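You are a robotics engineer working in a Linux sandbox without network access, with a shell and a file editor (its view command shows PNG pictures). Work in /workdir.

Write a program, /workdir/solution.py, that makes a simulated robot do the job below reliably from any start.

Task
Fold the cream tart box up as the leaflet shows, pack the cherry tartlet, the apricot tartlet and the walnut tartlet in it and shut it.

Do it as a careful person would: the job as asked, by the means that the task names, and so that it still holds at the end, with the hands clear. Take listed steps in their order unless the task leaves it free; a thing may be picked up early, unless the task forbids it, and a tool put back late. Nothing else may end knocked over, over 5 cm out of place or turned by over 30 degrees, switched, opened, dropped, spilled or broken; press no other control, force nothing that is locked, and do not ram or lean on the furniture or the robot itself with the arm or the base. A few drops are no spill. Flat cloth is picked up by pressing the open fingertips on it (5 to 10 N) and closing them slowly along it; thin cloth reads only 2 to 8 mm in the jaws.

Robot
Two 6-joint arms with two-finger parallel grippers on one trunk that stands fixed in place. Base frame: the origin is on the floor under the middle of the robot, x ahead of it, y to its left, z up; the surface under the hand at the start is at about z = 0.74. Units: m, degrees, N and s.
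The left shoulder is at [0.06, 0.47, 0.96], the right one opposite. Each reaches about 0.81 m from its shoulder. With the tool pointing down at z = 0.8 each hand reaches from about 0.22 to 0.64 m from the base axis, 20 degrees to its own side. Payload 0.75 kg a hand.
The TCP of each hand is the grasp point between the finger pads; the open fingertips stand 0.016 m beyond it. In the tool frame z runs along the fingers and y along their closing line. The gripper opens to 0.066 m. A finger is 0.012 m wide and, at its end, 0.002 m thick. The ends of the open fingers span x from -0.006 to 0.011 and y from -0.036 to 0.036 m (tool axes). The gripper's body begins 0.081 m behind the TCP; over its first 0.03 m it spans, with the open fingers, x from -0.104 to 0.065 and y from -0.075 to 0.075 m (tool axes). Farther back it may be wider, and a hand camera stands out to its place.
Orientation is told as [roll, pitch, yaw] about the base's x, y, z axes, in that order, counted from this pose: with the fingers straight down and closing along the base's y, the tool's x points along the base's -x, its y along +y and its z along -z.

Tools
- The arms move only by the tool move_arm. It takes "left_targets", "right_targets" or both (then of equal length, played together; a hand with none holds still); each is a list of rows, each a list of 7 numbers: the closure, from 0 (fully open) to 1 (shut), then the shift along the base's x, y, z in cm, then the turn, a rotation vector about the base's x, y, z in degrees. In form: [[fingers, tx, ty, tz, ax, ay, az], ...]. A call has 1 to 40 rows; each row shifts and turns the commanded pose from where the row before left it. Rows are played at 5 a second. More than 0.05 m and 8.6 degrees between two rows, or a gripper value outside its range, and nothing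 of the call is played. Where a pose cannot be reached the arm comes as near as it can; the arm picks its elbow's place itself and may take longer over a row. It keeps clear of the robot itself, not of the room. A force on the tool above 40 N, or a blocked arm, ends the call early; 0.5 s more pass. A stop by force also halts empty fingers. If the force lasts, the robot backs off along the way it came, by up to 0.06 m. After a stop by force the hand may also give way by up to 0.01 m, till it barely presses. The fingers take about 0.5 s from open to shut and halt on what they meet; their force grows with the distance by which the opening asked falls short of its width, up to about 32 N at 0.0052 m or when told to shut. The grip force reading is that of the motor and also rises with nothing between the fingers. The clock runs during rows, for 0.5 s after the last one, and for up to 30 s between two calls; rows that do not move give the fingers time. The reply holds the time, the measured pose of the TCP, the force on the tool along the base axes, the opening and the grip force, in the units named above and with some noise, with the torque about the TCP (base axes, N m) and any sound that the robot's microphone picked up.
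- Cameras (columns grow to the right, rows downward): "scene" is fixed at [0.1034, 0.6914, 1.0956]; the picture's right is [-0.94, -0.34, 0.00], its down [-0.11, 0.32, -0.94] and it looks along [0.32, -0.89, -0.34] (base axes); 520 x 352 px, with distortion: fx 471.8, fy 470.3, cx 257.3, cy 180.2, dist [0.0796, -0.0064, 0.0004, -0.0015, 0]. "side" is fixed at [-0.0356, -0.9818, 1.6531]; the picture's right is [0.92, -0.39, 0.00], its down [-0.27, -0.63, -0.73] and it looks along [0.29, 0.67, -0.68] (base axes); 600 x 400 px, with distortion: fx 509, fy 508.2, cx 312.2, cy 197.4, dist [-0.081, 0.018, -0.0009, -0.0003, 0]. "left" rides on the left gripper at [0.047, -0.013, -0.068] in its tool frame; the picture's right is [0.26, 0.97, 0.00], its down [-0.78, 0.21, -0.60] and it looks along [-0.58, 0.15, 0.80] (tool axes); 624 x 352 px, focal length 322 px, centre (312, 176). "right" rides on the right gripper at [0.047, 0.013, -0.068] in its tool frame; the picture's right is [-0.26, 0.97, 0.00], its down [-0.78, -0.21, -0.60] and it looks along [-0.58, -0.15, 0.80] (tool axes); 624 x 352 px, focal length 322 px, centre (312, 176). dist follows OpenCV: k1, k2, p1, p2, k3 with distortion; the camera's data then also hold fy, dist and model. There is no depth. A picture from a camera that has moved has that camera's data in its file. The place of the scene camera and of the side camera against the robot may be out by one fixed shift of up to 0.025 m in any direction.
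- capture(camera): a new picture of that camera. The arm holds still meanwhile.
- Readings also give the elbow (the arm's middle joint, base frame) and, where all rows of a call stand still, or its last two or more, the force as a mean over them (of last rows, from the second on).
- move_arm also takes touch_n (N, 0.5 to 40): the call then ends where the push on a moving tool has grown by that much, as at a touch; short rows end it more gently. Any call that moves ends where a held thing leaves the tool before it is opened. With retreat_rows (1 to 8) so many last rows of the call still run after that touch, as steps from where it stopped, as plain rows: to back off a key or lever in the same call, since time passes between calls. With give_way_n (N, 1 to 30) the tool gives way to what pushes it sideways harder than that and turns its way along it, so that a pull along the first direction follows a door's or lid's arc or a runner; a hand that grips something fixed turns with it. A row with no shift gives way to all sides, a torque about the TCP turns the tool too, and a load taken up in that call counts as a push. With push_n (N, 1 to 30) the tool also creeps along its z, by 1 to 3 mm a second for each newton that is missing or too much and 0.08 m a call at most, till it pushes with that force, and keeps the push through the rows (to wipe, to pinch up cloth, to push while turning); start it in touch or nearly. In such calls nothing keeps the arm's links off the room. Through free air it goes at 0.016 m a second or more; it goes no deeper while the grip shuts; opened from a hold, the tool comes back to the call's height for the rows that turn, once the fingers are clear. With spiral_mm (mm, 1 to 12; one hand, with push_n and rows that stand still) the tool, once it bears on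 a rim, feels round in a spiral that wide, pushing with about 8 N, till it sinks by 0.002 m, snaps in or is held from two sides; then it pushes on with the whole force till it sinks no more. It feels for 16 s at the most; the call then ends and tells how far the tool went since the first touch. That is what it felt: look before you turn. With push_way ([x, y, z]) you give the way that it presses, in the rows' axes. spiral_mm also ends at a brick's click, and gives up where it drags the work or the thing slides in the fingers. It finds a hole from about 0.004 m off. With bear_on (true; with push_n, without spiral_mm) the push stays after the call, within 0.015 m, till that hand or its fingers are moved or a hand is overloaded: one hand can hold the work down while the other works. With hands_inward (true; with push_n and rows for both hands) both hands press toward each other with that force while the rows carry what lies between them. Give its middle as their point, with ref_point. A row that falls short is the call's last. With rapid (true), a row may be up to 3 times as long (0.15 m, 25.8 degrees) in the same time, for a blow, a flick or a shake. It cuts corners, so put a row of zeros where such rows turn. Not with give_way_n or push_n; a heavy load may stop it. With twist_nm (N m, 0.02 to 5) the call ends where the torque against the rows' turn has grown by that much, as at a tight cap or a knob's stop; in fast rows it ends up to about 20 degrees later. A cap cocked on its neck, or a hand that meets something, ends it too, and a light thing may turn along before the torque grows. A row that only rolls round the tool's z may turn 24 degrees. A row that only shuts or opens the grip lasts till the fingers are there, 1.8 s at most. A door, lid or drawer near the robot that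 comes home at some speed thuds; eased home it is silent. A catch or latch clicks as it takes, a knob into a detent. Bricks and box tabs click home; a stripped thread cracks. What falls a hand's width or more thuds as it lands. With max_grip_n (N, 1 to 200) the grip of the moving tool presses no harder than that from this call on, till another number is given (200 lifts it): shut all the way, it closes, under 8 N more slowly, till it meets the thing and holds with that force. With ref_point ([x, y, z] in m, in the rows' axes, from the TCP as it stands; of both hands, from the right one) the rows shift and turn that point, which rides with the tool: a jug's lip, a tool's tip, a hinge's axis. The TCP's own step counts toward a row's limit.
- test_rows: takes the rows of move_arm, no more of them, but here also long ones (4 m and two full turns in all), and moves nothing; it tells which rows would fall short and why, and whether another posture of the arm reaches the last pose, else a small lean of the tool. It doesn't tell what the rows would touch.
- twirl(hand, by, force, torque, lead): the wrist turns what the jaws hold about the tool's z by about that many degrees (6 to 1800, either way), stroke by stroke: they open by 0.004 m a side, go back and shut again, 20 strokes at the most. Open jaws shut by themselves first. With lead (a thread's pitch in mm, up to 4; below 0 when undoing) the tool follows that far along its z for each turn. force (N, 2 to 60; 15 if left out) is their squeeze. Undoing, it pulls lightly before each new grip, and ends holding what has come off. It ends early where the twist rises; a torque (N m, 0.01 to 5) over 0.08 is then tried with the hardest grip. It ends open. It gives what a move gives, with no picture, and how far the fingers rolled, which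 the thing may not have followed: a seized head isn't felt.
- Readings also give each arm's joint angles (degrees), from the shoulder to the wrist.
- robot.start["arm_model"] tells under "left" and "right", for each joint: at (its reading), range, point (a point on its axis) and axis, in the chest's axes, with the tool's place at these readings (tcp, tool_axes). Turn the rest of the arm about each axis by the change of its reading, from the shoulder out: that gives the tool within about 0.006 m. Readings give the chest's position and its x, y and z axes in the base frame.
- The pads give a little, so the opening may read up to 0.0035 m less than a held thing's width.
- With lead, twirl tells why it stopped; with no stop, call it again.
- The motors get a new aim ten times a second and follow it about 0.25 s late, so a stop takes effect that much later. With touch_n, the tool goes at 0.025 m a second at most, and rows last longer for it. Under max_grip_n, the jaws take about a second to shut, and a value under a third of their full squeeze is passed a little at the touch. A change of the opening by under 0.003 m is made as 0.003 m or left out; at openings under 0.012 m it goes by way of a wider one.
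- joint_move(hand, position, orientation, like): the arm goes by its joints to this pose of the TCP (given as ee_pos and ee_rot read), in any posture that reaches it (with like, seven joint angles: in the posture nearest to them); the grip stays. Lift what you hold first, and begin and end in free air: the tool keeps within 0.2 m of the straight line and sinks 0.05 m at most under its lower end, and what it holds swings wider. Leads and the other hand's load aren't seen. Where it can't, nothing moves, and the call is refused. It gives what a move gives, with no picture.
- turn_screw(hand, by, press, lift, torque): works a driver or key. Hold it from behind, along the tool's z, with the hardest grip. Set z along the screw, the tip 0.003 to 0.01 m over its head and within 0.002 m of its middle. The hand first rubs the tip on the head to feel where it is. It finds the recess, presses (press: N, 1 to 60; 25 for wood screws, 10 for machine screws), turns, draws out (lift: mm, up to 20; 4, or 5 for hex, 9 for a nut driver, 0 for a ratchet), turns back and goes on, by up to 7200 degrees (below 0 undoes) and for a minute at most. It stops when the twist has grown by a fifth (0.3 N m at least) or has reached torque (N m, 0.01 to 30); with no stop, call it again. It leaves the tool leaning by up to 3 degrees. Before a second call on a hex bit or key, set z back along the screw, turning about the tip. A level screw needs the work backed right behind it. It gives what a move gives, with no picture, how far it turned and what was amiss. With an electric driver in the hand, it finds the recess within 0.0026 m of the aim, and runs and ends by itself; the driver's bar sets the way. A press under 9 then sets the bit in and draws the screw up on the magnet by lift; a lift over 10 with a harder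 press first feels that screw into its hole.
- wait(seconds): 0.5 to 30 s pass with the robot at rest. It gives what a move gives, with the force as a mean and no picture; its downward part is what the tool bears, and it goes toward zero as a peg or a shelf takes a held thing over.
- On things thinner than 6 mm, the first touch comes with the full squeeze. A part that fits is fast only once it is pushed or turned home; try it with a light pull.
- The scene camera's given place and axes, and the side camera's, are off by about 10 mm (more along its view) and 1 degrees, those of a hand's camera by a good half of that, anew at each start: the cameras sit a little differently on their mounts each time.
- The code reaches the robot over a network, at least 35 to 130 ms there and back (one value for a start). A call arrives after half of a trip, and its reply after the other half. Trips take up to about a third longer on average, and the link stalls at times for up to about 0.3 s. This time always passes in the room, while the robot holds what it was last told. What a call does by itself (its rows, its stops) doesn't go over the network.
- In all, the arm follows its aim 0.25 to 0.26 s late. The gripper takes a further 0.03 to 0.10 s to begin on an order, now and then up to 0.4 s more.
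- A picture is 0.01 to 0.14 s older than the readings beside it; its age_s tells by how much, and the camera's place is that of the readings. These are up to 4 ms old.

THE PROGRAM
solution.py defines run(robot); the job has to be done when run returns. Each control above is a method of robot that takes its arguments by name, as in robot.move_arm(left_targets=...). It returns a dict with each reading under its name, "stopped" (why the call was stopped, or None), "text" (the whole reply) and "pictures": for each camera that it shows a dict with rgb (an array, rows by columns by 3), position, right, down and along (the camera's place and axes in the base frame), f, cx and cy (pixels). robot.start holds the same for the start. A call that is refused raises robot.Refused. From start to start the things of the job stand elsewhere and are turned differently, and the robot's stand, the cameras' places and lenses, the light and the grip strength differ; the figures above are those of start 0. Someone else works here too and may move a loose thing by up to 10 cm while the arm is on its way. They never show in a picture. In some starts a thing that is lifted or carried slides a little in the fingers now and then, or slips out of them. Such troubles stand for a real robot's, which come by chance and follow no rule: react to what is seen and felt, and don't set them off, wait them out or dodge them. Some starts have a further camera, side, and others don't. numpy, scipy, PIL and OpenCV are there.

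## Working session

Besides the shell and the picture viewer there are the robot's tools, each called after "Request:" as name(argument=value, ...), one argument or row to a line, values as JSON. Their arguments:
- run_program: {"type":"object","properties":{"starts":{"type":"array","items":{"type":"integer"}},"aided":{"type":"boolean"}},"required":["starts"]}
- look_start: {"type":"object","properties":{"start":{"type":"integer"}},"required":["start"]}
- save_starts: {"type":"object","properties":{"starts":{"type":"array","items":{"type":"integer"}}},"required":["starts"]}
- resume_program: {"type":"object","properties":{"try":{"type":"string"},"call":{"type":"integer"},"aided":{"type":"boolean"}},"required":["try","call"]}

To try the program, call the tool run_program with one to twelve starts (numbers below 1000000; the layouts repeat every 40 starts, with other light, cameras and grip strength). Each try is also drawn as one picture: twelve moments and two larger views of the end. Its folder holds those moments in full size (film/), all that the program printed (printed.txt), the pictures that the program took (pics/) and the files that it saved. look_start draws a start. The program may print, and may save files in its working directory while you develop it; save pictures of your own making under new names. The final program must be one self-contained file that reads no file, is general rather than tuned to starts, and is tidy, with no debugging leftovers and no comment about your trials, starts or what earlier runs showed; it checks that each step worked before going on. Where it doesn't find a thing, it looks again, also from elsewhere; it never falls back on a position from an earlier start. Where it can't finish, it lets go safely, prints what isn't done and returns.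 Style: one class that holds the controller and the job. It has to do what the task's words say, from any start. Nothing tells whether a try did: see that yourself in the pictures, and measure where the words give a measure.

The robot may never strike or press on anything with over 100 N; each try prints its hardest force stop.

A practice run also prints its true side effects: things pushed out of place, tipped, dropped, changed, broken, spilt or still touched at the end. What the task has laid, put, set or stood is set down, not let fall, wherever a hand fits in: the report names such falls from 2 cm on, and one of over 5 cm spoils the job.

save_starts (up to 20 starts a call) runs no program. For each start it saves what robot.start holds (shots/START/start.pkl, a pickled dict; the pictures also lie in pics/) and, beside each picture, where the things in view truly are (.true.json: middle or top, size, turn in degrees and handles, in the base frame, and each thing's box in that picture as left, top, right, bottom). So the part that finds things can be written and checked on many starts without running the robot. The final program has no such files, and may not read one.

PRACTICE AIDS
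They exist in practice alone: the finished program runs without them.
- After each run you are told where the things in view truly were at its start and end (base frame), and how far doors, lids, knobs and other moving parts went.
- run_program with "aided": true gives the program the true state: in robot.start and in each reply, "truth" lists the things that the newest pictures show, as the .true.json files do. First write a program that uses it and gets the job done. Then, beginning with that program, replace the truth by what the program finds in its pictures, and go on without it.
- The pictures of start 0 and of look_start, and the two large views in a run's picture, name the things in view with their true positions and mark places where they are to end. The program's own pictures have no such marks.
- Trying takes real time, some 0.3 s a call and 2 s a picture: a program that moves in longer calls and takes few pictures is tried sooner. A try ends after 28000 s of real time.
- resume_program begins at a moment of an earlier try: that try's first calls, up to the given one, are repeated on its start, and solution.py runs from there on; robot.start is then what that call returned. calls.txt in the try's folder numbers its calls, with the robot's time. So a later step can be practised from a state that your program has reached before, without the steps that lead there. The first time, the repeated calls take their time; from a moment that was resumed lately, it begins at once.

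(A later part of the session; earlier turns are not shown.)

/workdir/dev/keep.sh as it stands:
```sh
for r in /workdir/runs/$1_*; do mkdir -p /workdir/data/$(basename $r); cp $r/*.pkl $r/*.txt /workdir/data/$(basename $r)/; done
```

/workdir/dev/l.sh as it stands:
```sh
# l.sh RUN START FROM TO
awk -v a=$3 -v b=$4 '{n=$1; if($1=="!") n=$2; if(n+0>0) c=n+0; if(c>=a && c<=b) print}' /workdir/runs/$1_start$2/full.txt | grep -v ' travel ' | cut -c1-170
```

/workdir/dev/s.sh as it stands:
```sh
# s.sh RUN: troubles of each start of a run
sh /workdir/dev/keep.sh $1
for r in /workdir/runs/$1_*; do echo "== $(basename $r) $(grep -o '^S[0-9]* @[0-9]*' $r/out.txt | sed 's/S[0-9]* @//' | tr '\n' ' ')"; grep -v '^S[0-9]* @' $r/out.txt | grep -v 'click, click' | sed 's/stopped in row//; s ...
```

Request:
run_program(
  starts=[42,45,46,47,49,50,53,56],
  aided=true,
)

```text
start 42: the program ran to its end; ended at 911 s after 370 calls; force stops 0; side effects: none; picture: runs/080_start42/film.png
truly, at the start (base frame, m): cream tart box middle [0.457, -0.129, 0.741], turned 152.0 degrees; cherry tartlet middle [0.397, 0.121, 0.754], turned 10.0 degrees; cream tart box inside top [0.456, -0.13, 0.743], turned 152.0 degrees; apricot tartlet middle [0.386, 0.202, 0.754], turned 50.0 degrees; walnut tartlet middle [0.376, 0.284, 0.754], turned 90.0 degrees; cream tart box right side middle [0.349, -0.071, 0.741], turned to 0.0 degrees (shut 90.0, open 0.0); cream tart box right back ear middle [0.294, -0.174, 0.741], turned to 0.0 degrees (shut 90.0, open 0.0); cream tart box back wall middle [0.402, -0.232, 0.741], turned to -0.0 degrees (shut 90.0, open 0.0); cream tart box right front ear middle [0.404, 0.032, 0.741], turned to -0.0 degrees (shut 90.0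, open 0.0); cream tart box front wall middle [0.512, -0.026, 0.741], turned to -0.0 degrees (shut 90.0, open 0.0); cream tart box right lid wing middle [0.249, -0.28, 0.741], turned to 0.0 degrees (shut 90.0, open 0.0); cream tart box wall top middle [0.526, -0.001, 0.741], turned to -0.0 degrees (shut 90.0, open 0.0); cream tart box lid middle [0.349, -0.33, 0.741], turned to 0.0 degrees (shut 90.0, open 0.0); cream tart box inner wall middle [0.539, 0.024, 0.741], turned to -0.0 degrees (shut 90.0, open 0.0); cream tart box left side middle [0.565, -0.187, 0.741], turned to 0.0 degrees (shut 90.0, open 0.0); black baking tray middle [0.386, 0.202, 0.746], turned 10.0 degrees
truly, at the end (base frame, m): cream tart box middle [0.34, -0.05, 0.741], turned -178.0 degrees; cherry tartlet middle [0.331, -0.009, 0.752], turned -5.0 degrees; cream tart box inside top [0.34, -0.052, 0.743], turned -178.0 degrees; apricot tartlet middle [0.375, -0.065, 0.752], turned 81.0 degrees; walnut tartlet middle [0.297, -0.07, 0.752], turned 115.0 degrees; cream tart box right back ear middle [0.273, -0.14, 0.767], turned to 91.1 degrees (shut 90.0, open 0.0); cream tart box back wall middle [0.343, -0.142, 0.767], turned to 88.8 degrees (shut 90.0, open 0.0); black baking tray middle [0.386, 0.203, 0.746], turned 10.0 degrees; cream tart box left back ear middle [0.412, -0.135, 0.767], turned to 91.1 degrees (shut 90.0, open 0.0); cream tart box lid middle [0.34, -0.056, 0.788], turned to 93.4 degrees (shut 90.0, open 0.0); cream tart box wall top middle [0.337, 0.038, 0.792], turned to 82.7 degrees (shut 90.0, open 0.0); cream tart box right lid wing middle [0.246, -0.057, 0.769], turned to 87.9 degrees (shut 90.0, open 0.0); cream tart box right side middle [0.242, -0.053, 0.767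], turned to 89.6 degrees (shut 90.0, open 0.0); cream tart box front wall middle [0.337, 0.042, 0.767], turned to 89.5 degrees (shut 90.0, open 0.0); cream tart box right front ear middle [0.269, 0.036, 0.767], turned to 89.6 degrees (shut 90.0, open 0.0); cream tart box inner wall middle [0.337, 0.035, 0.768], turned to 96.5 degrees (shut 90.0, open 0.0)
truly, parts that move: cream tart box right side turns from 90 (shut) to 0 (open) degrees: 0 at the start, 0 to 134.9 on the way, 89.6 at the end; cream tart box right back ear turns from 90 (shut) to 0 (open) degrees: 0 at the start, -0.9 to 146.7 on the way, 91.1 at the end; cream tart box back wall turns from 90 (shut) to 0 (open) degrees: -0 at the start, -1.8 to 90.5 on the way, 88.8 at the end; cream tart box right front ear turns from 90 (shut) to 0 (open) degrees: -0 at the start, -0.9 to 146.3 on the way, 89.6 at the end; cream tart box front wall turns from 90 (shut) to 0 (open) degrees: -0 at the start, -1.1 to 90.5 on the way, 89.5 at the end; cream tart box right lid wing turns from 90 (shut) to 0 (open) degrees: 0 at the start, 0 to 144.5 on the way, 87.9 at the end; cream tart box wall top turns from 90 (shut) to 0 (open) degrees: -0 at the start, -0.1 to 97.3 on the way, 82.7 at the end; cream tart box lid turns from 90 (shut) to 0 (open) degrees: 0 at the start, -6.7 to 93.4 on the way, 93.4 at the end

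start 45: the program ran to its end; ended at 854 s after 335 calls; force stops 0; side effects: none; picture: runs/080_start45/film.png
truly, at the start (base frame, m): cream tart box middle [0.371, -0.01, 0.741], turned -178.0 degrees; cherry tartlet middle [0.294, 0.403, 0.754], turned -149.0 degrees; cream tart box inside top [0.371, -0.012, 0.743], turned -178.0 degrees; apricot tartlet middle [0.333, 0.331, 0.754], turned -109.0 degrees; walnut tartlet middle [0.372, 0.259, 0.754], turned -69.0 degrees; cream tart box right side middle [0.248, -0.015, 0.741], turned to 0.0 degrees (shut 90.0, open 0.0); cream tart box right front ear middle [0.244, 0.102, 0.741], turned to -0.0 degrees (shut 90.0, open 0.0); cream tart box front wall middle [0.366, 0.106, 0.741], turned to -0.0 degrees (shut 90.0, open 0.0); black baking tray middle [0.333, 0.331, 0.746], turned -149.0 degrees; cream tart box wall top middle [0.365, 0.135, 0.741], turned to -0.0 degrees (shut 90.0, open 0.0); cream tart box inner wall middle [0.364, 0.162, 0.741], turned to 0.0 degrees (shut 90.0, open 0.0); cream tart box right back ear middle [0.253, -0.132, 0.741], turned to 0.0 degrees (shut 90.0, open 0.0); cream tart box back wall middle [0.376, -0.127, 0.741], turned to -0.0 degrees (shut 90.0, open 0.0); cream tart box left side middle [0.493, -0.006, 0.741], turned to 0.0 degrees (shut 90.0, open 0.0); cream tart box left front ear middle [0.489, 0.112, 0.741], turned to -0.0 degrees (shut 90.0, open 0.0); cream tart box left back ear middle [0.498, -0.122, 0.741], turned to 0.0 degrees (shut 90.0, open 0.0)
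truly, at the end (base frame, m): cream tart box middle [0.342, -0.061, 0.741], turned 179.0 degrees; cherry tartlet middle [0.343, -0.022, 0.752], turned -109.0 degrees; cream tart box inside top [0.342, -0.062, 0.743], turned 179.0 degrees; apricot tartlet middle [0.376, -0.082, 0.752], turned -78.0 degrees; walnut tartlet middle [0.301, -0.083, 0.752], turned -46.0 degrees; black baking tray middle [0.333, 0.331, 0.746], turned -149.0 degrees; cream tart box back wall middle [0.341, -0.153, 0.767], turned to 88.5 degrees (shut 90.0, open 0.0); cream tart box right back ear middle [0.272, -0.148, 0.767], turned to 90.9 degrees (shut 90.0, open 0.0); cream tart box left back ear middle [0.411, -0.149, 0.767], turned to 90.9 degrees (shut 90.0, open 0.0); cream tart box lid middle [0.342, -0.067, 0.788], turned to 93.7 degrees (shut 90.0, open 0.0); cream tart box right lid wing middle [0.248, -0.063, 0.769], turned to 87.9 degrees (shut 90.0, open 0.0); cream tart box right side middle [0.245, -0.06, 0.767], turned to 89.6 degrees (shut 90.0, open 0.0); cream tart box wall top middle [0.343, 0.028, 0.792], turned to 83.6 degrees (shut 90.0, open 0.0); cream tart box left lid wing middle [0.436, -0.065, 0.769], turned to 87.9 degrees (shut 90.0, open 0.0); cream tart box right front ear middle [0.275, 0.028, 0.767], turned to 89.6 degrees (shut 90.0, open 0.0); cream tart box front wall middle [0.343, 0.031, 0.767], turned to 89.5 degrees (shut 90.0, open 0.0)
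truly, parts that move: cream tart box right side turns from 90 (shut) to 0 (open) degrees: 0 at the start, 0 to 135.2 on the way, 89.6 at the end; cream tart box right front ear turns from 90 (shut) to 0 (open) degrees: -0 at the start, -1.3 to 146.4 on the way, 89.6 at the end; cream tart box front wall turns from 90 (shut) to 0 (open) degrees: -0 at the start, -0.7 to 90.5 on the way, 89.5 at the end; cream tart box wall top turns from 90 (shut) to 0 (open) degrees: -0 at the start, -0.1 to 97.2 on the way, 83.6 at the end; cream tart box inner wall turns from 90 (shut) to 0 (open) degrees: 0 at the start, 0 to 109 on the way, 95.5 at the end; cream tart box right back ear turns from 90 (shut) to 0 (open) degrees: 0 at the start, -1.3 to 146.5 on the way, 90.9 at the end; cream tart box back wall turns from 90 (shut) to 0 (open) degrees: -0 at the start, -1.7 to 90.5 on the way, 88.5 at the end; cream tart box left side turns from 90 (shut) to 0 (open) degrees: 0 at the start, 0 to 136 on the way, 89.6 at the end

start 46: the program ran to its end; ended at 963 s after 369 calls; force stops 0; side effects: none; picture: runs/080_start46/film.png
truly, at the start (base frame, m): cream tart box middle [0.347, -0.028, 0.741], turned 178.0 degrees; cherry tartlet middle [0.421, 0.378, 0.754], turned 125.0 degrees; cream tart box inside top [0.347, -0.03, 0.743], turned 178.0 degrees; apricot tartlet middle [0.351, 0.335, 0.754], turned 165.0 degrees; walnut tartlet middle [0.282, 0.291, 0.754], turned -155.0 degrees; cream tart box right side middle [0.224, -0.023, 0.741], turned to 0.0 degrees (shut 90.0, open 0.0); cream tart box right front ear middle [0.229, 0.094, 0.741], turned to -0.0 degrees (shut 90.0, open 0.0); cream tart box front wall middle [0.352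, 0.088, 0.741], turned to -0.0 degrees (shut 90.0, open 0.0); cream tart box wall top middle [0.353, 0.117, 0.741], turned to -0.0 degrees (shut 90.0, open 0.0); cream tart box right back ear middle [0.22, -0.139, 0.741], turned to 0.0 degrees (shut 90.0, open 0.0); cream tart box inner wall middle [0.354, 0.145, 0.741], turned to 0.0 degrees (shut 90.0, open 0.0); cream tart box back wall middle [0.342, -0.145, 0.741], turned to -0.0 degrees (shut 90.0, open 0.0); cream tart box left side middle [0.469, -0.034, 0.741], turned to 0.0 degrees (shut 90.0, open 0.0); cream tart box left front ear middle [0.474, 0.084, 0.741], turned to -0.0 degrees (shut 90.0, open 0.0); cream tart box left back ear middle [0.464, -0.15, 0.741], turned to 0.0 degrees (shut 90.0, open 0.0); black baking tray middle [0.351, 0.335, 0.746], turned 125.0 degrees
truly, at the end (base frame, m): cream tart box middle [0.335, -0.064, 0.741], turned -179.0 degrees; cherry tartlet middle [0.292, -0.086, 0.752], turned 149.0 degrees; cream tart box inside top [0.335, -0.065, 0.743], turned -179.0 degrees; apricot tartlet middle [0.329, -0.027, 0.752], turned -164.0 degrees; walnut tartlet middle [0.372, -0.082, 0.752], turned -102.0 degrees; black baking tray middle [0.351, 0.335, 0.746], turned 125.0 degrees; cream tart box right back ear middle [0.267, -0.153, 0.767], turned to 91.1 degrees (shut 90.0, open 0.0); cream tart box back wall middle [0.337, -0.156, 0.767], turned to 88.8 degrees (shut 90.0, open 0.0); cream tart box left back ear middle [0.407, -0.15, 0.767], turned to 91.1 degrees (shut 90.0, open 0.0); cream tart box lid middle [0.335, -0.07, 0.788], turned to 93.4 degrees (shut 90.0, open 0.0); cream tart box right lid wing middle [0.242, -0.069, 0.769], turned to 87.9 degrees (shut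 90.0, open 0.0); cream tart box right side middle [0.238, -0.066, 0.767], turned to 89.6 degrees (shut 90.0, open 0.0); cream tart box wall top middle [0.333, 0.025, 0.792], turned to 85.4 degrees (shut 90.0, open 0.0); cream tart box left lid wing middle [0.429, -0.065, 0.769], turned to 87.9 degrees (shut 90.0, open 0.0); cream tart box front wall middle [0.333, 0.028, 0.767], turned to 89.4 degrees (shut 90.0, open 0.0); cream tart box right front ear middle [0.265, 0.023, 0.767], turned to 89.6 degrees (shut 90.0, open 0.0)
truly, parts that move: cream tart box right side turns from 90 (shut) to 0 (open) degrees: 0 at the start, 0 to 135.3 on the way, 89.6 at the end; cream tart box right front ear turns from 90 (shut) to 0 (open) degrees: -0 at the start, -1.3 to 146.3 on the way, 89.6 at the end; cream tart box front wall turns from 90 (shut) to 0 (open) degrees: -0 at the start, -0.7 to 90.4 on the way, 89.4 at the end; cream tart box wall top turns from 90 (shut) to 0 (open) degrees: -0 at the start, -0.2 to 101.1 on the way, 85.4 at the end; cream tart box right back ear turns from 90 (shut) to 0 (open) degrees: 0 at the start, -1.3 to 146.6 on the way, 91.1 at the end; cream tart box inner wall turns from 90 (shut) to 0 (open) degrees: 0 at the start, 0 to 109.1 on the way, 93.7 at the end; cream tart box back wall turns from 90 (shut) to 0 (open) degrees: -0 at the start, -2.3 to 90.5 on the way, 88.8 at the end; cream tart box left side turns from 90 (shut) to 0 (open) degrees: 0 at the start, 0 to 135.5 on the way, 89.6 at the end

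start 47: the program ran to its end; ended at 898 s after 350 calls; force stops 0; side effects: none; picture: runs/080_start47/film.png
truly, at the start (base frame, m): cream tart box middle [0.366, -0.06, 0.741], turned -172.0 degrees; cherry tartlet middle [0.563, 0.316, 0.754], turned 108.0 degrees; cream tart box inside top [0.366, -0.062, 0.743], turned -172.0 degrees; apricot tartlet middle [0.484, 0.294, 0.754], turned 148.0 degrees; walnut tartlet middle [0.405, 0.273, 0.754], turned -172.0 degrees; cream tart box right side middle [0.244, -0.078, 0.741], turned to 0.0 degrees (shut 90.0, open 0.0); cream tart box back wall middle [0.382, -0.176, 0.741], turned to -0.0 degrees (shut 90.0, open 0.0); cream tart box front wall middle [0.349, 0.055, 0.741], turned to -0.0 degrees (shut 90.0, open 0.0); cream tart box right back ear middle [0.261, -0.193, 0.741], turned to 0.0 degrees (shut 90.0, open 0.0); cream tart box left side middle [0.487, -0.043, 0.741], turned to 0.0 degrees (shut 90.0, open 0.0); cream tart box wall top middle [0.345, 0.083, 0.741], turned to -0.0 degrees (shut 90.0, open 0.0); cream tart box right front ear middle [0.228, 0.039, 0.741], turned to -0.0 degrees (shut 90.0, open 0.0); cream tart box left back ear middle [0.503, -0.158, 0.741], turned to 0.0 degrees (shut 90.0, open 0.0); cream tart box inner wall middle [0.341, 0.111, 0.741], turned to 0.0 degrees (shut 90.0, open 0.0); cream tart box left front ear middle [0.47, 0.073, 0.741], turned to -0.0 degrees (shut 90.0, open 0.0); black baking tray middle [0.484, 0.294, 0.746], turned 108.0 degrees
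truly, at the end (base frame, m): cream tart box middle [0.345, -0.061, 0.741], turned 178.0 degrees; cherry tartlet middle [0.339, -0.019, 0.752], turned 63.0 degrees; cream tart box inside top [0.345, -0.062, 0.743], turned 178.0 degrees; apricot tartlet middle [0.301, -0.078, 0.752], turned 170.0 degrees; walnut tartlet middle [0.381, -0.08, 0.752], turned -141.0 degrees; cream tart box back wall middle [0.342, -0.153, 0.767], turned to 87.6 degrees (shut 90.0, open 0.0); cream tart box right back ear middle [0.273, -0.147, 0.767], turned to 89.6 degrees (shut 90.0, open 0.0); cream tart box left back ear middle [0.412, -0.151, 0.767], turned to 89.6 degrees (shut 90.0, open 0.0); black baking tray middle [0.484, 0.294, 0.746], turned 108.0 degrees; cream tart box lid middle [0.344, -0.068, 0.788], turned to 94.6 degrees (shut 90.0, open 0.0); cream tart box right lid wing middle [0.251, -0.063, 0.769], turned to 87.9 degrees (shut 90.0, open 0.0); cream tart box wall top middle [0.347, 0.028, 0.792], turned to 83.8 degrees (shut 90.0, open 0.0); cream tart box right side middle [0.247, -0.058, 0.767], turned to 89.6 degrees (shut 90.0, open 0.0); cream tart box right front ear middle [0.279, 0.029, 0.767], turned to 89.6 degrees (shut 90.0, open 0.0); cream tart box front wall middle [0.347, 0.031, 0.767], turned to 89.5 degrees (shut 90.0, open 0.0); cream tart box left lid wing middle [0.438, -0.068, 0.769], turned to 87.9 degrees (shut 90.0, open 0.0)
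truly, parts that move: cream tart box right side turns from 90 (shut) to 0 (open) degrees: 0 at the start, 0 to 135.1 on the way, 89.6 at the end; cream tart box back wall turns from 90 (shut) to 0 (open) degrees: -0 at the start, -1.7 to 90.5 on the way, 87.6 at the end; cream tart box front wall turns from 90 (shut) to 0 (open) degrees: -0 at the start, -1.9 to 90.5 on the way, 89.5 at the end; cream tart box right back ear turns from 90 (shut) to 0 (open) degrees: 0 at the start, -1.1 to 146.1 on the way, 89.6 at the end; cream tart box left side turns from 90 (shut) to 0 (open) degrees: 0 at the start, 0 to 135.4 on the way, 89.6 at the end; cream tart box wall top turns from 90 (shut) to 0 (open) degrees: -0 at the start, -0.1 to 98.1 on the way, 83.8 at the end; cream tart box right front ear turns from 90 (shut) to 0 (open) degrees: -0 at the start, -2.7 to 147.1 on the way, 89.6 at the end; cream tart box left back ear turns from 90 (shut) to 0 (open) degrees: 0 at the start, -1.8 to 146.8 on the way, 89.6 at the end

start 49: the program ran to its end; ended at 895 s after 346 calls; force stops 0; side effects: none; picture: runs/080_start49/film.png
truly, at the start (base frame, m): cream tart box middle [0.328, -0.179, 0.741], turned -174.0 degrees; cherry tartlet middle [0.481, 0.263, 0.754], turned 158.0 degrees; cream tart box inside top [0.328, -0.18, 0.743], turned -174.0 degrees; apricot tartlet middle [0.447, 0.188, 0.754], turned -162.0 degrees; walnut tartlet middle [0.412, 0.114, 0.754], turned -122.0 degrees; cream tart box front wall middle [0.315, -0.063, 0.741], turned to -0.0 degrees (shut 90.0, open 0.0); cream tart box wall top middle [0.312, -0.034, 0.741], turned to -0.0 degrees (shut 90.0, open 0.0); cream tart box left side middle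 [0.45, -0.166, 0.741], turned to 0.0 degrees (shut 90.0, open 0.0); cream tart box inner wall middle [0.309, -0.007, 0.741], turned to 0.0 degrees (shut 90.0, open 0.0); cream tart box left front ear middle [0.437, -0.049, 0.741], turned to -0.0 degrees (shut 90.0, open 0.0); cream tart box right side middle [0.206, -0.192, 0.741], turned to 0.0 degrees (shut 90.0, open 0.0); cream tart box right front ear middle [0.194, -0.075, 0.741], turned to -0.0 degrees (shut 90.0, open 0.0); black baking tray middle [0.447, 0.188, 0.746], turned 158.0 degrees; cream tart box back wall middle [0.34, -0.295, 0.741], turned to -0.0 degrees (shut 90.0, open 0.0); cream tart box left back ear middle [0.462, -0.281, 0.741], turned to 0.0 degrees (shut 90.0, open 0.0); cream tart box right back ear middle [0.219, -0.307, 0.741], turned to 0.0 degrees (shut 90.0, open 0.0)
truly, at the end (base frame, m): cream tart box middle [0.346, -0.049, 0.741], turned -179.0 degrees; cherry tartlet middle [0.339, -0.01, 0.752], turned -175.0 degrees; cream tart box inside top [0.347, -0.05, 0.743], turned -179.0 degrees; apricot tartlet middle [0.304, -0.068, 0.752], turned 169.0 degrees; walnut tartlet middle [0.382, -0.061, 0.752], turned -136.0 degrees; cream tart box back wall middle [0.349, -0.141, 0.767], turned to 88.0 degrees (shut 90.0, open 0.0); cream tart box right back ear middle [0.279, -0.138, 0.767], turned to 90.3 degrees (shut 90.0, open 0.0); cream tart box left back ear middle [0.418, -0.135, 0.767], turned to 90.2 degrees (shut 90.0, open 0.0); black baking tray middle [0.447, 0.188, 0.746], turned 158.0 degrees; cream tart box lid middle [0.347, -0.055, 0.788], turned to 94.2 degrees (shut 90.0, open 0.0); cream tart box wall top middle [0.344, 0.04, 0.792], turned to 82.6 degrees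 (shut 90.0, open 0.0); cream tart box right lid wing middle [0.253, -0.055, 0.769], turned to 87.9 degrees (shut 90.0, open 0.0); cream tart box right side middle [0.249, -0.051, 0.767], turned to 89.6 degrees (shut 90.0, open 0.0); cream tart box front wall middle [0.344, 0.043, 0.767], turned to 89.5 degrees (shut 90.0, open 0.0); cream tart box right front ear middle [0.276, 0.038, 0.767], turned to 89.6 degrees (shut 90.0, open 0.0); cream tart box inner wall middle [0.344, 0.036, 0.768], turned to 96.5 degrees (shut 90.0, open 0.0)
truly, parts that move: cream tart box front wall turns from 90 (shut) to 0 (open) degrees: -0 at the start, -3.3 to 90.5 on the way, 89.5 at the end; cream tart box wall top turns from 90 (shut) to 0 (open) degrees: -0 at the start, -0.2 to 95.7 on the way, 82.6 at the end; cream tart box left side turns from 90 (shut) to 0 (open) degrees: 0 at the start, 0 to 135.6 on the way, 89.6 at the end; cream tart box inner wall turns from 90 (shut) to 0 (open) degrees: 0 at the start, 0 to 109.1 on the way, 96.5 at the end; cream tart box left front ear turns from 90 (shut) to 0 (open) degrees: -0 at the start, -1.6 to 146.2 on the way, 89.6 at the end; cream tart box right side turns from 90 (shut) to 0 (open) degrees: 0 at the start, 0 to 135.4 on the way, 89.6 at the end; cream tart box right front ear turns from 90 (shut) to 0 (open) degrees: -0 at the start, -2.9 to 147.3 on the way, 89.6 at the end; cream tart box back wall turns from 90 (shut) to 0 (open) degrees: -0 at the start, -0.7 to 90.5 on the way, 88 at the end

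start 50: the program ran to its end; ended at 211 s after 85 calls; force stops 0; side effects: tart box right dust is still touched; picture: runs/080_start50/film.png
truly, at the start (base frame, m): cream tart box middle [0.294, -0.063, 0.741], turned -166.0 degrees; cherry tartlet middle [0.354, 0.398, 0.754], turned -171.0 degrees; cream tart box inside top [0.294, -0.064, 0.743], turned -166.0 degrees; apricot tartlet middle [0.362, 0.316, 0.754], turned -131.0 degrees; walnut tartlet middle [0.371, 0.235, 0.754], turned -91.0 degrees; cream tart box front wall middle [0.266, 0.051, 0.741], turned to -0.0 degrees (shut 90.0, open 0.0); cream tart box wall top middle [0.26, 0.079, 0.741], turned to -0.0 degrees (shut 90.0, open 0.0); cream tart box inner wall middle [0.253, 0.106, 0.741], turned to 0.0 degrees (shut 90.0, open 0.0); cream tart box left side middle [0.413, -0.034, 0.741], turned to 0.0 degrees (shut 90.0, open 0.0); cream tart box left front ear middle [0.385, 0.08, 0.741], turned to -0.0 degrees (shut 90.0, open 0.0); cream tart box right side middle [0.174, -0.091, 0.741], turned to 0.0 degrees (shut 90.0, open 0.0); cream tart box right front ear middle [0.147, 0.023, 0.741], turned to -0.0 degrees (shut 90.0, open 0.0); cream tart box back wall middle [0.321, -0.176, 0.741], turned to -0.0 degrees (shut 90.0, open 0.0); black baking tray middle [0.362, 0.316, 0.746], turned -171.0 degrees; cream tart box left back ear middle [0.44, -0.147, 0.741], turned to 0.0 degrees (shut 90.0, open 0.0); cream tart box right back ear middle [0.202, -0.204, 0.741], turned to 0.0 degrees (shut 90.0, open 0.0)
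truly, at the end (base frame, m): cream tart box middle [0.38, -0.378, 0.776], turned 160.0 degrees; cherry tartlet middle [0.357, 0.416, 0.754], turned -174.0 degrees; cream tart box inside top [0.38, -0.38, 0.777], turned 160.0 degrees; apricot tartlet middle [0.361, 0.334, 0.754], turned -134.0 degrees; walnut tartlet middle [0.365, 0.253, 0.754], turned -94.0 degrees; cream tart box right front ear middle [0.314, -0.228, 0.818], turned to -2.5 degrees (shut 90.0, open 0.0); black baking tray middle [0.361, 0.335, 0.746], turned -175.0 degrees; cream tart box inner wall middle [0.44, -0.216, 0.774], turned to 0.7 degrees (shut 90.0, open 0.0); cream tart box wall top middle [0.43, -0.242, 0.774], turned to 0.7 degrees (shut 90.0, open 0.0); cream tart box front wall middle [0.42, -0.268, 0.774], turned to 1.3 degrees (shut 90.0, open 0.0); cream tart box right side middle [0.274, -0.339, 0.822], turned to 15.1 degrees (shut 90.0, open 0.0); cream tart box left front ear middle [0.519, -0.304, 0.763], turned to -1.4 degrees (shut 90.0, open 0.0); cream tart box left side middle [0.479, -0.414, 0.766], turned to 78.7 degrees (shut 90.0, open 0.0); tart box leaflet middle [0.668, -0.01, 0.873], turned -106.0 degrees; cream tart box right back ear middle [0.235, -0.448, 0.824], turned to 0.5 degrees (shut 90.0, open 0.0); cream tart box back wall middle [0.341, -0.488, 0.779], turned to 1.9 degrees (shut 90.0, open 0.0)
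truly, parts that move: cream tart box front wall turns from 90 (shut) to 0 (open) degrees: -0 at the start, -5.6 to 1.3 on the way, 1.3 at the end; cream tart box wall top turns from 90 (shut) to 0 (open) degrees: -0 at the start, -0 to 1.3 on the way, 0.7 at the end; cream tart box inner wall turns from 90 (shut) to 0 (open) degrees: 0 at the start, 0 to 1.2 on the way, 0.7 at the end; cream tart box left side turns from 90 (shut) to 0 (open) degrees: 0 at the start, 0 to 135.7 on the way, 78.7 at the end; cream tart box left front ear turns from 90 (shut) to 0 (open) degrees: -0 at the start, -1.8 to -0 on the way, -1.4 at the end; cream tart box right side turns from 90 (shut) to 0 (open) degrees: 0 at the start, 0 to 33.3 on the way, 15.1 at the end; cream tart box right front ear turns from 90 (shut) to 0 (open) degrees: -0 at the start, -3.8 to 0.6 on the way, -2.5 at the end; cream tart box back wall turns from 90 (shut) to 0 (open) degrees: -0 at the start, -0.4 to 1.9 on the way, 1.9 at the end

start 53: the program ran to its end; ended at 864 s after 339 calls; force stops 0; side effects: none; picture: runs/080_start53/film.png
truly, at the start (base frame, m): cream tart box middle [0.334, -0.039, 0.741], turned 173.0 degrees; cherry tartlet middle [0.403, 0.217, 0.754], turned 22.0 degrees; cream tart box inside top [0.334, -0.041, 0.743], turned 173.0 degrees; apricot tartlet middle [0.377, 0.295, 0.754], turned 62.0 degrees; walnut tartlet middle [0.35, 0.373, 0.754], turned 102.0 degrees; cream tart box right side middle [0.212, -0.025, 0.741], turned to 0.0 degrees (shut 90.0, open 0.0); cream tart box front wall middle [0.347, 0.077, 0.741], turned to -0.0 degrees (shut 90.0, open 0.0); cream tart box right front ear middle [0.226, 0.092, 0.741],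 turned to -0.0 degrees (shut 90.0, open 0.0); cream tart box wall top middle [0.351, 0.105, 0.741], turned to -0.0 degrees (shut 90.0, open 0.0); cream tart box inner wall middle [0.354, 0.133, 0.741], turned to 0.0 degrees (shut 90.0, open 0.0); cream tart box back wall middle [0.32, -0.155, 0.741], turned to -0.0 degrees (shut 90.0, open 0.0); cream tart box right back ear middle [0.199, -0.141, 0.741], turned to 0.0 degrees (shut 90.0, open 0.0); cream tart box left side middle [0.456, -0.054, 0.741], turned to 0.0 degrees (shut 90.0, open 0.0); cream tart box left front ear middle [0.469, 0.063, 0.741], turned to -0.0 degrees (shut 90.0, open 0.0); black baking tray middle [0.377, 0.295, 0.746], turned 22.0 degrees; cream tart box left back ear middle [0.442, -0.169, 0.741], turned to 0.0 degrees (shut 90.0, open 0.0)
truly, at the end (base frame, m): cream tart box middle [0.35, -0.056, 0.741], turned 180.0 degrees; cherry tartlet middle [0.345, -0.017, 0.752], turned 52.0 degrees; cream tart box inside top [0.35, -0.058, 0.743], turned 180.0 degrees; apricot tartlet middle [0.386, -0.07, 0.752], turned 92.0 degrees; walnut tartlet middle [0.307, -0.076, 0.752], turned 126.0 degrees; black baking tray middle [0.377, 0.295, 0.746], turned 22.0 degrees; cream tart box back wall middle [0.349, -0.148, 0.767], turned to 88.8 degrees (shut 90.0, open 0.0); cream tart box right back ear middle [0.28, -0.144, 0.767], turned to 91.2 degrees (shut 90.0, open 0.0); cream tart box left back ear middle [0.419, -0.144, 0.767], turned to 91.2 degrees (shut 90.0, open 0.0); cream tart box lid middle [0.35, -0.062, 0.788], turned to 93.4 degrees (shut 90.0, open 0.0); cream tart box right lid wing middle [0.256, -0.059, 0.769], turned to 87.9 degrees (shut 90.0, open 0.0); cream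 tart box wall top middle [0.35, 0.032, 0.792], turned to 82.9 degrees (shut 90.0, open 0.0); cream tart box right side middle [0.252, -0.056, 0.767], turned to 89.6 degrees (shut 90.0, open 0.0); cream tart box front wall middle [0.35, 0.036, 0.767], turned to 89.5 degrees (shut 90.0, open 0.0); cream tart box right front ear middle [0.282, 0.032, 0.767], turned to 89.6 degrees (shut 90.0, open 0.0); cream tart box inner wall middle [0.35, 0.028, 0.768], turned to 96.2 degrees (shut 90.0, open 0.0)
truly, parts that move: cream tart box right side turns from 90 (shut) to 0 (open) degrees: 0 at the start, 0 to 135 on the way, 89.6 at the end; cream tart box front wall turns from 90 (shut) to 0 (open) degrees: -0 at the start, -2.4 to 90.5 on the way, 89.5 at the end; cream tart box right front ear turns from 90 (shut) to 0 (open) degrees: -0 at the start, -2.9 to 146 on the way, 89.6 at the end; cream tart box wall top turns from 90 (shut) to 0 (open) degrees: -0 at the start, -0.1 to 97 on the way, 82.9 at the end; cream tart box inner wall turns from 90 (shut) to 0 (open) degrees: 0 at the start, 0 to 110 on the way, 96.2 at the end; cream tart box back wall turns from 90 (shut) to 0 (open) degrees: -0 at the start, -0.6 to 90.5 on the way, 88.8 at the end; cream tart box right back ear turns from 90 (shut) to 0 (open) degrees: 0 at the start, -1 to 146.7 on the way, 91.2 at the end; cream tart box left side turns from 90 (shut) to 0 (open) degrees: 0 at the start, 0 to 135.5 on the way, 89.6 at the end

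start 56: the program ran to its end; ended at 862 s after 328 calls; force stops 0; side effects: none; picture: runs/080_start56/film.png
truly, at the start (base frame, m): cream tart box middle [0.354, -0.139, 0.741], turned -176.0 degrees; cherry tartlet middle [0.394, 0.14, 0.754], turned 43.0 degrees; cream tart box inside top [0.354, -0.141, 0.743], turned -176.0 degrees; apricot tartlet middle [0.341, 0.202, 0.754], turned 83.0 degrees; walnut tartlet middle [0.288, 0.265, 0.754], turned 123.0 degrees; black baking tray middle [0.341, 0.202, 0.746], turned 43.0 degrees; cream tart box front wall middle [0.346, -0.023, 0.741], turned to -0.0 degrees (shut 90.0, open 0.0); cream tart box right side middle [0.231, -0.147, 0.741], turned to 0.0 degrees (shut 90.0, open 0.0); cream tart box wall top middle [0.344, 0.005, 0.741], turned to -0.0 degrees (shut 90.0, open 0.0); cream tart box right front ear middle [0.224, -0.03, 0.741], turned to -0.0 degrees (shut 90.0, open 0.0); cream tart box back wall middle [0.362, -0.256, 0.741], turned to -0.0 degrees (shut 90.0, open 0.0); cream tart box left side middle [0.476, -0.131, 0.741], turned to 0.0 degrees (shut 90.0, open 0.0); cream tart box inner wall middle [0.343, 0.033, 0.741], turned to 0.0 degrees (shut 90.0, open 0.0); cream tart box left front ear middle [0.468, -0.014, 0.741], turned to -0.0 degrees (shut 90.0, open 0.0); cream tart box right back ear middle [0.239, -0.263, 0.741], turned to 0.0 degrees (shut 90.0, open 0.0); cream tart box left back ear middle [0.484, -0.247, 0.741], turned to 0.0 degrees (shut 90.0, open 0.0)
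truly, at the end (base frame, m): cream tart box middle [0.349, -0.056, 0.741], turned -179.0 degrees; cherry tartlet middle [0.344, -0.016, 0.752], turned 68.0 degrees; cream tart box inside top [0.349, -0.057, 0.743], turned -179.0 degrees; apricot tartlet middle [0.306, -0.076, 0.752], turned 108.0 degrees; walnut tartlet middle [0.387, -0.075, 0.752], turned 175.0 degrees; black baking tray middle [0.341, 0.202, 0.746], turned 43.0 degrees; cream tart box right back ear middle [0.28, -0.144, 0.767], turned to 90.9 degrees (shut 90.0, open 0.0); cream tart box back wall middle [0.35, -0.148, 0.767], turned to 88.5 degrees (shut 90.0, open 0.0); cream tart box left back ear middle [0.419, -0.143, 0.767], turned to 90.9 degrees (shut 90.0, open 0.0); cream tart box lid middle [0.349, -0.062, 0.788], turned to 93.7 degrees (shut 90.0, open 0.0); cream tart box wall top middle [0.348, 0.033, 0.792], turned to 83.4 degrees (shut 90.0, open 0.0); cream tart box right lid wing middle [0.255, -0.06, 0.769], turned to 87.9 degrees (shut 90.0, open 0.0); cream tart box right side middle [0.251, -0.057, 0.767], turned to 89.6 degrees (shut 90.0, open 0.0); cream tart box front wall middle [0.348, 0.036, 0.767], turned to 89.5 degrees (shut 90.0, open 0.0); cream tart box right front ear middle [0.279, 0.032, 0.767], turned to 89.6 degrees (shut 90.0, open 0.0); cream tart box inner wall middle [0.348, 0.029, 0.768], turned to 95.7 degrees (shut 90.0, open 0.0)
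truly, parts that move: cream tart box front wall turns from 90 (shut) to 0 (open) degrees: -0 at the start, -3 to 90.5 on the way, 89.5 at the end; cream tart box right side turns from 90 (shut) to 0 (open) degrees: 0 at the start, 0 to 135.3 on the way, 89.6 at the end; cream tart box wall top turns from 90 (shut) to 0 (open) degrees: -0 at the start, -0.1 to 99.2 on the way, 83.4 at the end; cream tart box right front ear turns from 90 (shut) to 0 (open) degrees: -0 at the start, -2.7 to 147.7 on the way, 89.6 at the end; cream tart box back wall turns from 90 (shut) to 0 (open) degrees: -0 at the start, -0.4 to 90.5 on the way, 88.5 at the end; cream tart box left side turns from 90 (shut) to 0 (open) degrees: 0 at the start, 0 to 136.1 on the way, 89.6 at the end; cream tart box inner wall turns from 90 (shut) to 0 (open) degrees: 0 at the start, 0 to 109.1 on the way, 95.7 at the end; cream tart box left front ear turns from 90 (shut) to 0 (open) degrees: -0 at the start, -2.3 to 146.4 on the way, 89.6 at the end
```

```bash
cd /workdir; sh dev/s.sh 080 110; grep -h 'OF[0-9]' runs/080_*/full.txt | awk '{print $2,$NF}' | sort | uniq -c | tr '\n' ';'; echo; for r in runs/080_*; do grep LOOK $r/full.txt | tail -1 | cut -c1-100; done; sh dev/l.sh 080 50 56 90
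```

```text
== 080_start42 17 51 77 101 125 144 165 195 241 263 273 283 295 312 328 344 
  ! 178  20 (left hand): LEFT
  ! 182  4 (left hand): LEFT
END @370 t911 [340 -50 2] err[0 -3 1] BW=89 LID=93(-5) FL=87(+3) fbe=91 nbe=91
== 080_start45 17 57 84 109 136 155 167 201 208 231 241 251 263 279 294 309 
  ! 180  24 (left hand): LEFT
  ! 184  4 (left hand): LEFT
END @335 t854 [342 -61 -1] err[5 1 1] BW=89 LID=94(-4) FL=86(+4) fbe=91 nbe=91 nw=88
== 080_start46 17 59 120 144 168 187 201 235 242 264 274 286 298 312 327 343 
> raise the near side: the right hand holds no card.
  ! 214  15 (left hand): LEFT
  ! 216  10 (left hand): LEFT
END @369 t963 [335 -64 1] err[3 -1 1] WT=85(-4) IW=94(+4) BW=89 LID=93(-4) FL=87(+3) fbe=91 nbe=91 nw=88
== 080_start47 17 49 91 115 139 158 170 205 212 237 247 257 269 289 306 324 
> raise the near side: the ear slipped from the fingertips.
  ! 182  15 (left hand): LEFT
  ! 184  10 (left hand): LEFT
  ! 188  4 (left hand): LEFT
END @350 t898 [345 -61 -2] err[-3 2 1] BW=88 LID=95(-6) FL=85(+5) fs=90(+3) fbe=90 nbe=90 nw=88
== 080_start49 17 60 86 111 137 156 177 209 216 238 248 258 270 285 302 318 
  ! 190  23 (left hand): LEFT
306 LOOK l BAD 57/107 [-2.9 -6.1 -0.8] ffe-3~3 nfe-3~3
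  ! 334  4 (left hand): LEFT
END @346 t894 [346 -49 1] err[-6 -4 0] BW=88 LID=94(-5) FL=86(+4) fbe=90 nbe=90 nw=88
== 080_start50 17 56 
> raise the near side: the right arm cannot reach there.
71 LOOK r BAD 13/174 [13.6 236.2 -2.3] ns-3~12 nfe+3~0
73 LOOK r BAD 33/242 [47 136.3 6.6] ns+13~12 nfe+3~0
75 LOOK r BAD 20/167 [11.3 228.6 5] ns-3~12 nfe+3~0
77 LOOK r BAD 29/171 [41.9 243 0.1] ns-3~12 nfe+3~0
79 LOOK r BAD 36/88 [-23.9 23 -9.4] ns-3~12 nfe+3~0
81 LOOK r BAD 48/172 [-3.1 -0.5 -0.3] ns+13~12 nfe+3~0
83 LOOK r BAD 22/105 [-0.1 4 8.2] ns-3~12 nfe+3~0
85 LOOK r BAD 27/170 [40.3 240.9 0] ns-3~12 nfe+3~0
GAVE UP 85 the box is not to be seen [380 -378 -20] err[5 239 1] ns=15(-3) nfe=-3
== 080_start53 17 58 83 109 133 152 164 198 205 229 239 251 263 280 296 313 
  ! 177  24 (left hand): LEFT
  ! 181  3 (left hand): LEFT
END @339 t864 [350 -56 0] err[-6 -6 1] BW=89 LID=93(-5) FL=87(+4) ffe=90(-4) fbe=91 nfe=90(-4) nbe=91 nw=88
== 080_start56 17 52 77 101 125 144 165 196 204 226 236 248 260 274 288 302 
END @328 t862 [349 -56 1] err[-4 -2 -1] BW=89 LID=94(-4) FL=86(+4) fbe=91 nfe=90(-4) nbe=91 nw=88
      1 lock_wall OF31;      1 roll_fron OF30;
369 LOOK r  102/111 [0.1 -3.5 1.1] LID-5~1 FL+3~2 ffe-3~3 fw+2~1 nfe-3~3 nw+2~1
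334 LOOK r  94/104 [4.5 0.9 0.6] WT-3~2 IW+2~2 LID-4~1 FL+4~2 ffe-3~3 fw+2~1 nfe-3~3 nw+2~1
368 LOOK r  95/107 [3.2 -1 1.2] WT-4~2 IW+4~2 LID-4~1 FL+3~2 ffe-3~3 fw+2~1 nfe-3~3 nw+2~1
349 LOOK r  135/139 [-2.7 2 0.7] WT-3~2 IW+3~2 LID-6~1 FL+5~2 fs+3~1 ffe-3~3 fw+2~1 ns-2~0 nfe-2~3 n
345 LOOK r  122/134 [-5.5 -4.4 -0.4] LID-5~1 FL+4~2 ffe-3~3 fw+2~1 nfe-3~3 nw+2~1
85 LOOK r BAD 27/170 [40.3 240.9 0] ns-3~12 nfe+3~0
338 LOOK r  102/117 [-6.3 -6.1 0.6] WT-2~2 LID-5~1 FL+4~2 ffe-4~1 fw+2~1 nfe-4~1 nw+2~1
327 LOOK r  87/96 [-3.6 -1.6 -1.1] WT-2~2 IW+2~2 LID-4~1 FL+4~2 ffe-3~3 fw+2~1 nfe-4~1 nw+2~1
56 LOOK r  192/198 [-1 -4.8 -0.8] 
S1 @56 t145 [386 -136 -18] err[-1 -5 -1] fs=80
58 LOOK r  53/53 [-1.4 -3.4 -0.9] 
59 come_down r [-131 112 13] e [0 0 -1] F [1 2 1] g 47.2 | [0 4 1]   
60 pinch_up r [-131 111 3] e [0 -1 0] F [0 1 6] g 47.2 | [0 4 1]   
61 pinch_up r [-112 111 3] e [5 -1 -1] F [-1 -8 2] g 47.2 | [8 1 -1]   
62 pinch_up r [-111 111 1] e [0 -1 -1] F [-2 -5 20] g 47.2 | [8 1 -1]   
63 pinch_up r [-112 110 1] e [-1 -2 -1] F [0 5 10] g 43.7 | [8 1 0]   
64 pinch_up r [-113 110 2] e [-2 -2 -2] F [-3 -7 24] g 43.7 | [9 1 0]  ns=6 
65 pinch_up r [-112 110 6] e [-2 -2 -2] F [-6 -10 22] g 43.3 | [9 1 0]  ns=16 
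66 pinch_up r [-109 111 14] e [-3 -1 0] F [-8 -13 24] g 43.3 | [11 3 1]  ns=33 nfe=-2 
67 pinch_up r [-110 110 14] e [-3 -2 -1] F [-7 -12 24] g 43.3 | [11 3 1]   
While trying to raise the near side: the right arm cannot reach there.
68 withdraw r [-85 113 64] e [-3 1 -1] F [-4 -8 0] g 59.3 | [39 5 0] 10 FW=-6 ns=19 
71 LOOK r BAD 13/174 [13.6 236.2 -2.3] ns-3~12 nfe+3~0
73 LOOK r BAD 33/242 [47 136.3 6.6] ns+13~12 nfe+3~0
75 LOOK r BAD 20/167 [11.3 228.6 5] ns-3~12 nfe+3~0
77 LOOK r BAD 29/171 [41.9 243 0.1] ns-3~12 nfe+3~0
79 LOOK r BAD 36/88 [-23.9 23 -9.4] ns-3~12 nfe+3~0
81 LOOK r BAD 48/172 [-3.1 -0.5 -0.3] ns+13~12 nfe+3~0
83 LOOK r BAD 22/105 [-0.1 4 8.2] ns-3~12 nfe+3~0
85 LOOK r BAD 27/170 [40.3 240.9 0] ns-3~12 nfe+3~0
GAVE UP 85 the box is not to be seen [380 -378 -20] err[5 239 1] ns=15(-3) nfe=-3
```

```bash
cd /workdir && cat dev/map.py; grep 'drag_blan\|carry_box\|^S\|LOOK' runs/080_start50/full.txt | head -24 | cut -c1-120; python3 dev/map.py 080/50 080/46 080/47 080/49 080/45 080/53
```

```text
exec(open('/workdir/dev/off.py').read())
ims=[]
for r in sys.argv[1:]:
    c,K=load(r); V=[]; P=[]
    n0=min(int(f.split('state')[-1][:-4]) for f in glob.glob(rundir(r)+'/state*.pkl'))
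    for k in K:
        if k['n']<=n0: replay(c,k,False); V.append(c.view)
    c.map_table(V); w=np.fmin.reduce([(c.from_above(v,0.003)-c.card_tint[v.hand])[0] for v in V])
    im=cv2.cvtColor(np.uint8(np.clip(np.nan_to_num(110+200*w),0,255)),cv2.COLOR_GRAY2BGR); im[c.clearance<0,2]=255
    def show(p,col):
        o=c.state[:3].copy(); c.state[:3]=p
        for q in c.box_points()[::2]:
            i,j=np.int32((q[:2]-GRID[0,0])/CELL)
            if 0<=i<350 and 0<=j<650: im[i,j]=col
        c.state[:3]=o
    S=[c.side_station('far')]; show(S[0],(0,255,0)); c.expect('far side',80,1); S.append(c.side_station('near')); c.expect('near side',80,1); S.append(c.ear_station()); S.append(c.front_station()); show(S[-1],(255,255,0))
    for n in('front wall','wall top','inner wall','far front ear','near front ear'): c.expect(n,90,1)
    S.append(c.lid_station())
    print(r,*[(s*[1e3,1e3,57.3]).round().astype(int) for s in S]); cv2.putText(im,r,(5,20),0,0.7,(0,255,255),2); ims.append(im)
tile(ims,min(3,len(ims)),520)
3 LOOK r  153/153 [9.3 -10.4 -6.1] 
5 LOOK r  97/98 [4.2 -9.3 -2.3] 
7 LOOK r  144/173 [5.5 -11.9 -2.2] 
9 LOOK r  51/51 [6 -10.9 -2] 
12 LOOK l  225/288 [13.6 7.8 -0.6] 
14 LOOK l  274/365 [6.3 7 -1] 
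16 LOOK l  181/281 [12.3 9.2 0.1] 
S0 @17 t50 [294 -63 14] err[12 9 0] 
19 LOOK r  109/109 [-0.4 -1.7 -1.4] 
21 drag_blan r [7 -68 3] e [7 -8 0] F [-2 -13 23] g 65.9 | [13 -10 0]   
24 LOOK r  158/211 [2.8 -3.5 -0.9] 
26 LOOK r  111/134 [2.1 -3.4 -0.8] 
28 drag_blan r [5 -68 3] e [5 -8 0] F [1 -9 20] g 65.9 | [9 -4 0]   
31 LOOK r  160/212 [2.6 -3 -0.6] 
33 LOOK r  67/71 [1.5 -1.9 -0.3] 
48 LOOK r  104/107 [2 -1.5 -0.5] 
53 carry_box r [143 -247 39] e [0 1 1] F [7 2 -2] g 2.0 | [85 -148 -32]   
56 LOOK r  192/198 [-1 -4.8 -0.8] 
S1 @56 t145 [386 -136 -18] err[-1 -5 -1] fs=80
58 LOOK r  53/53 [-1.4 -3.4 -0.9] 
71 LOOK r BAD 13/174 [13.6 236.2 -2.3] ns-3~12 nfe+3~0
73 LOOK r BAD 33/242 [47 136.3 6.6] ns+13~12 nfe+3~0
75 LOOK r BAD 20/167 [11.3 228.6 5] ns-3~12 nfe+3~0
77 LOOK r BAD 29/171 [41.9 243 0.1] ns-3~12 nfe+3~0
080/50 [265  -9  14] [ 385 -140  -18] [ 360 -180   -4] [ 320 -135   -4] [345 -70   0]
080/46 [ 349 -132   -2] [ 395 -290   -6] [ 360 -250   -4] [ 320 -115    0] [345 -70   0]
080/47 [282 -84   8] [ 405 -230  -10] [ 360 -230    0] [ 320 -115    0] [345 -70   0]
080/49 [ 253 -117    5] [ 395 -200  -14] [ 370 -190   -8] [ 320 -165    0] [355 -90   0]
080/45 [ 321 -109    2] [ 405 -230  -10] [ 360 -230    0] [ 320 -115    0] [345 -70   0]
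080/53 [ 363 -154   -6] [ 395 -210  -14] [ 370 -200   -8] [ 320 -115    0] [345 -70   0]
```

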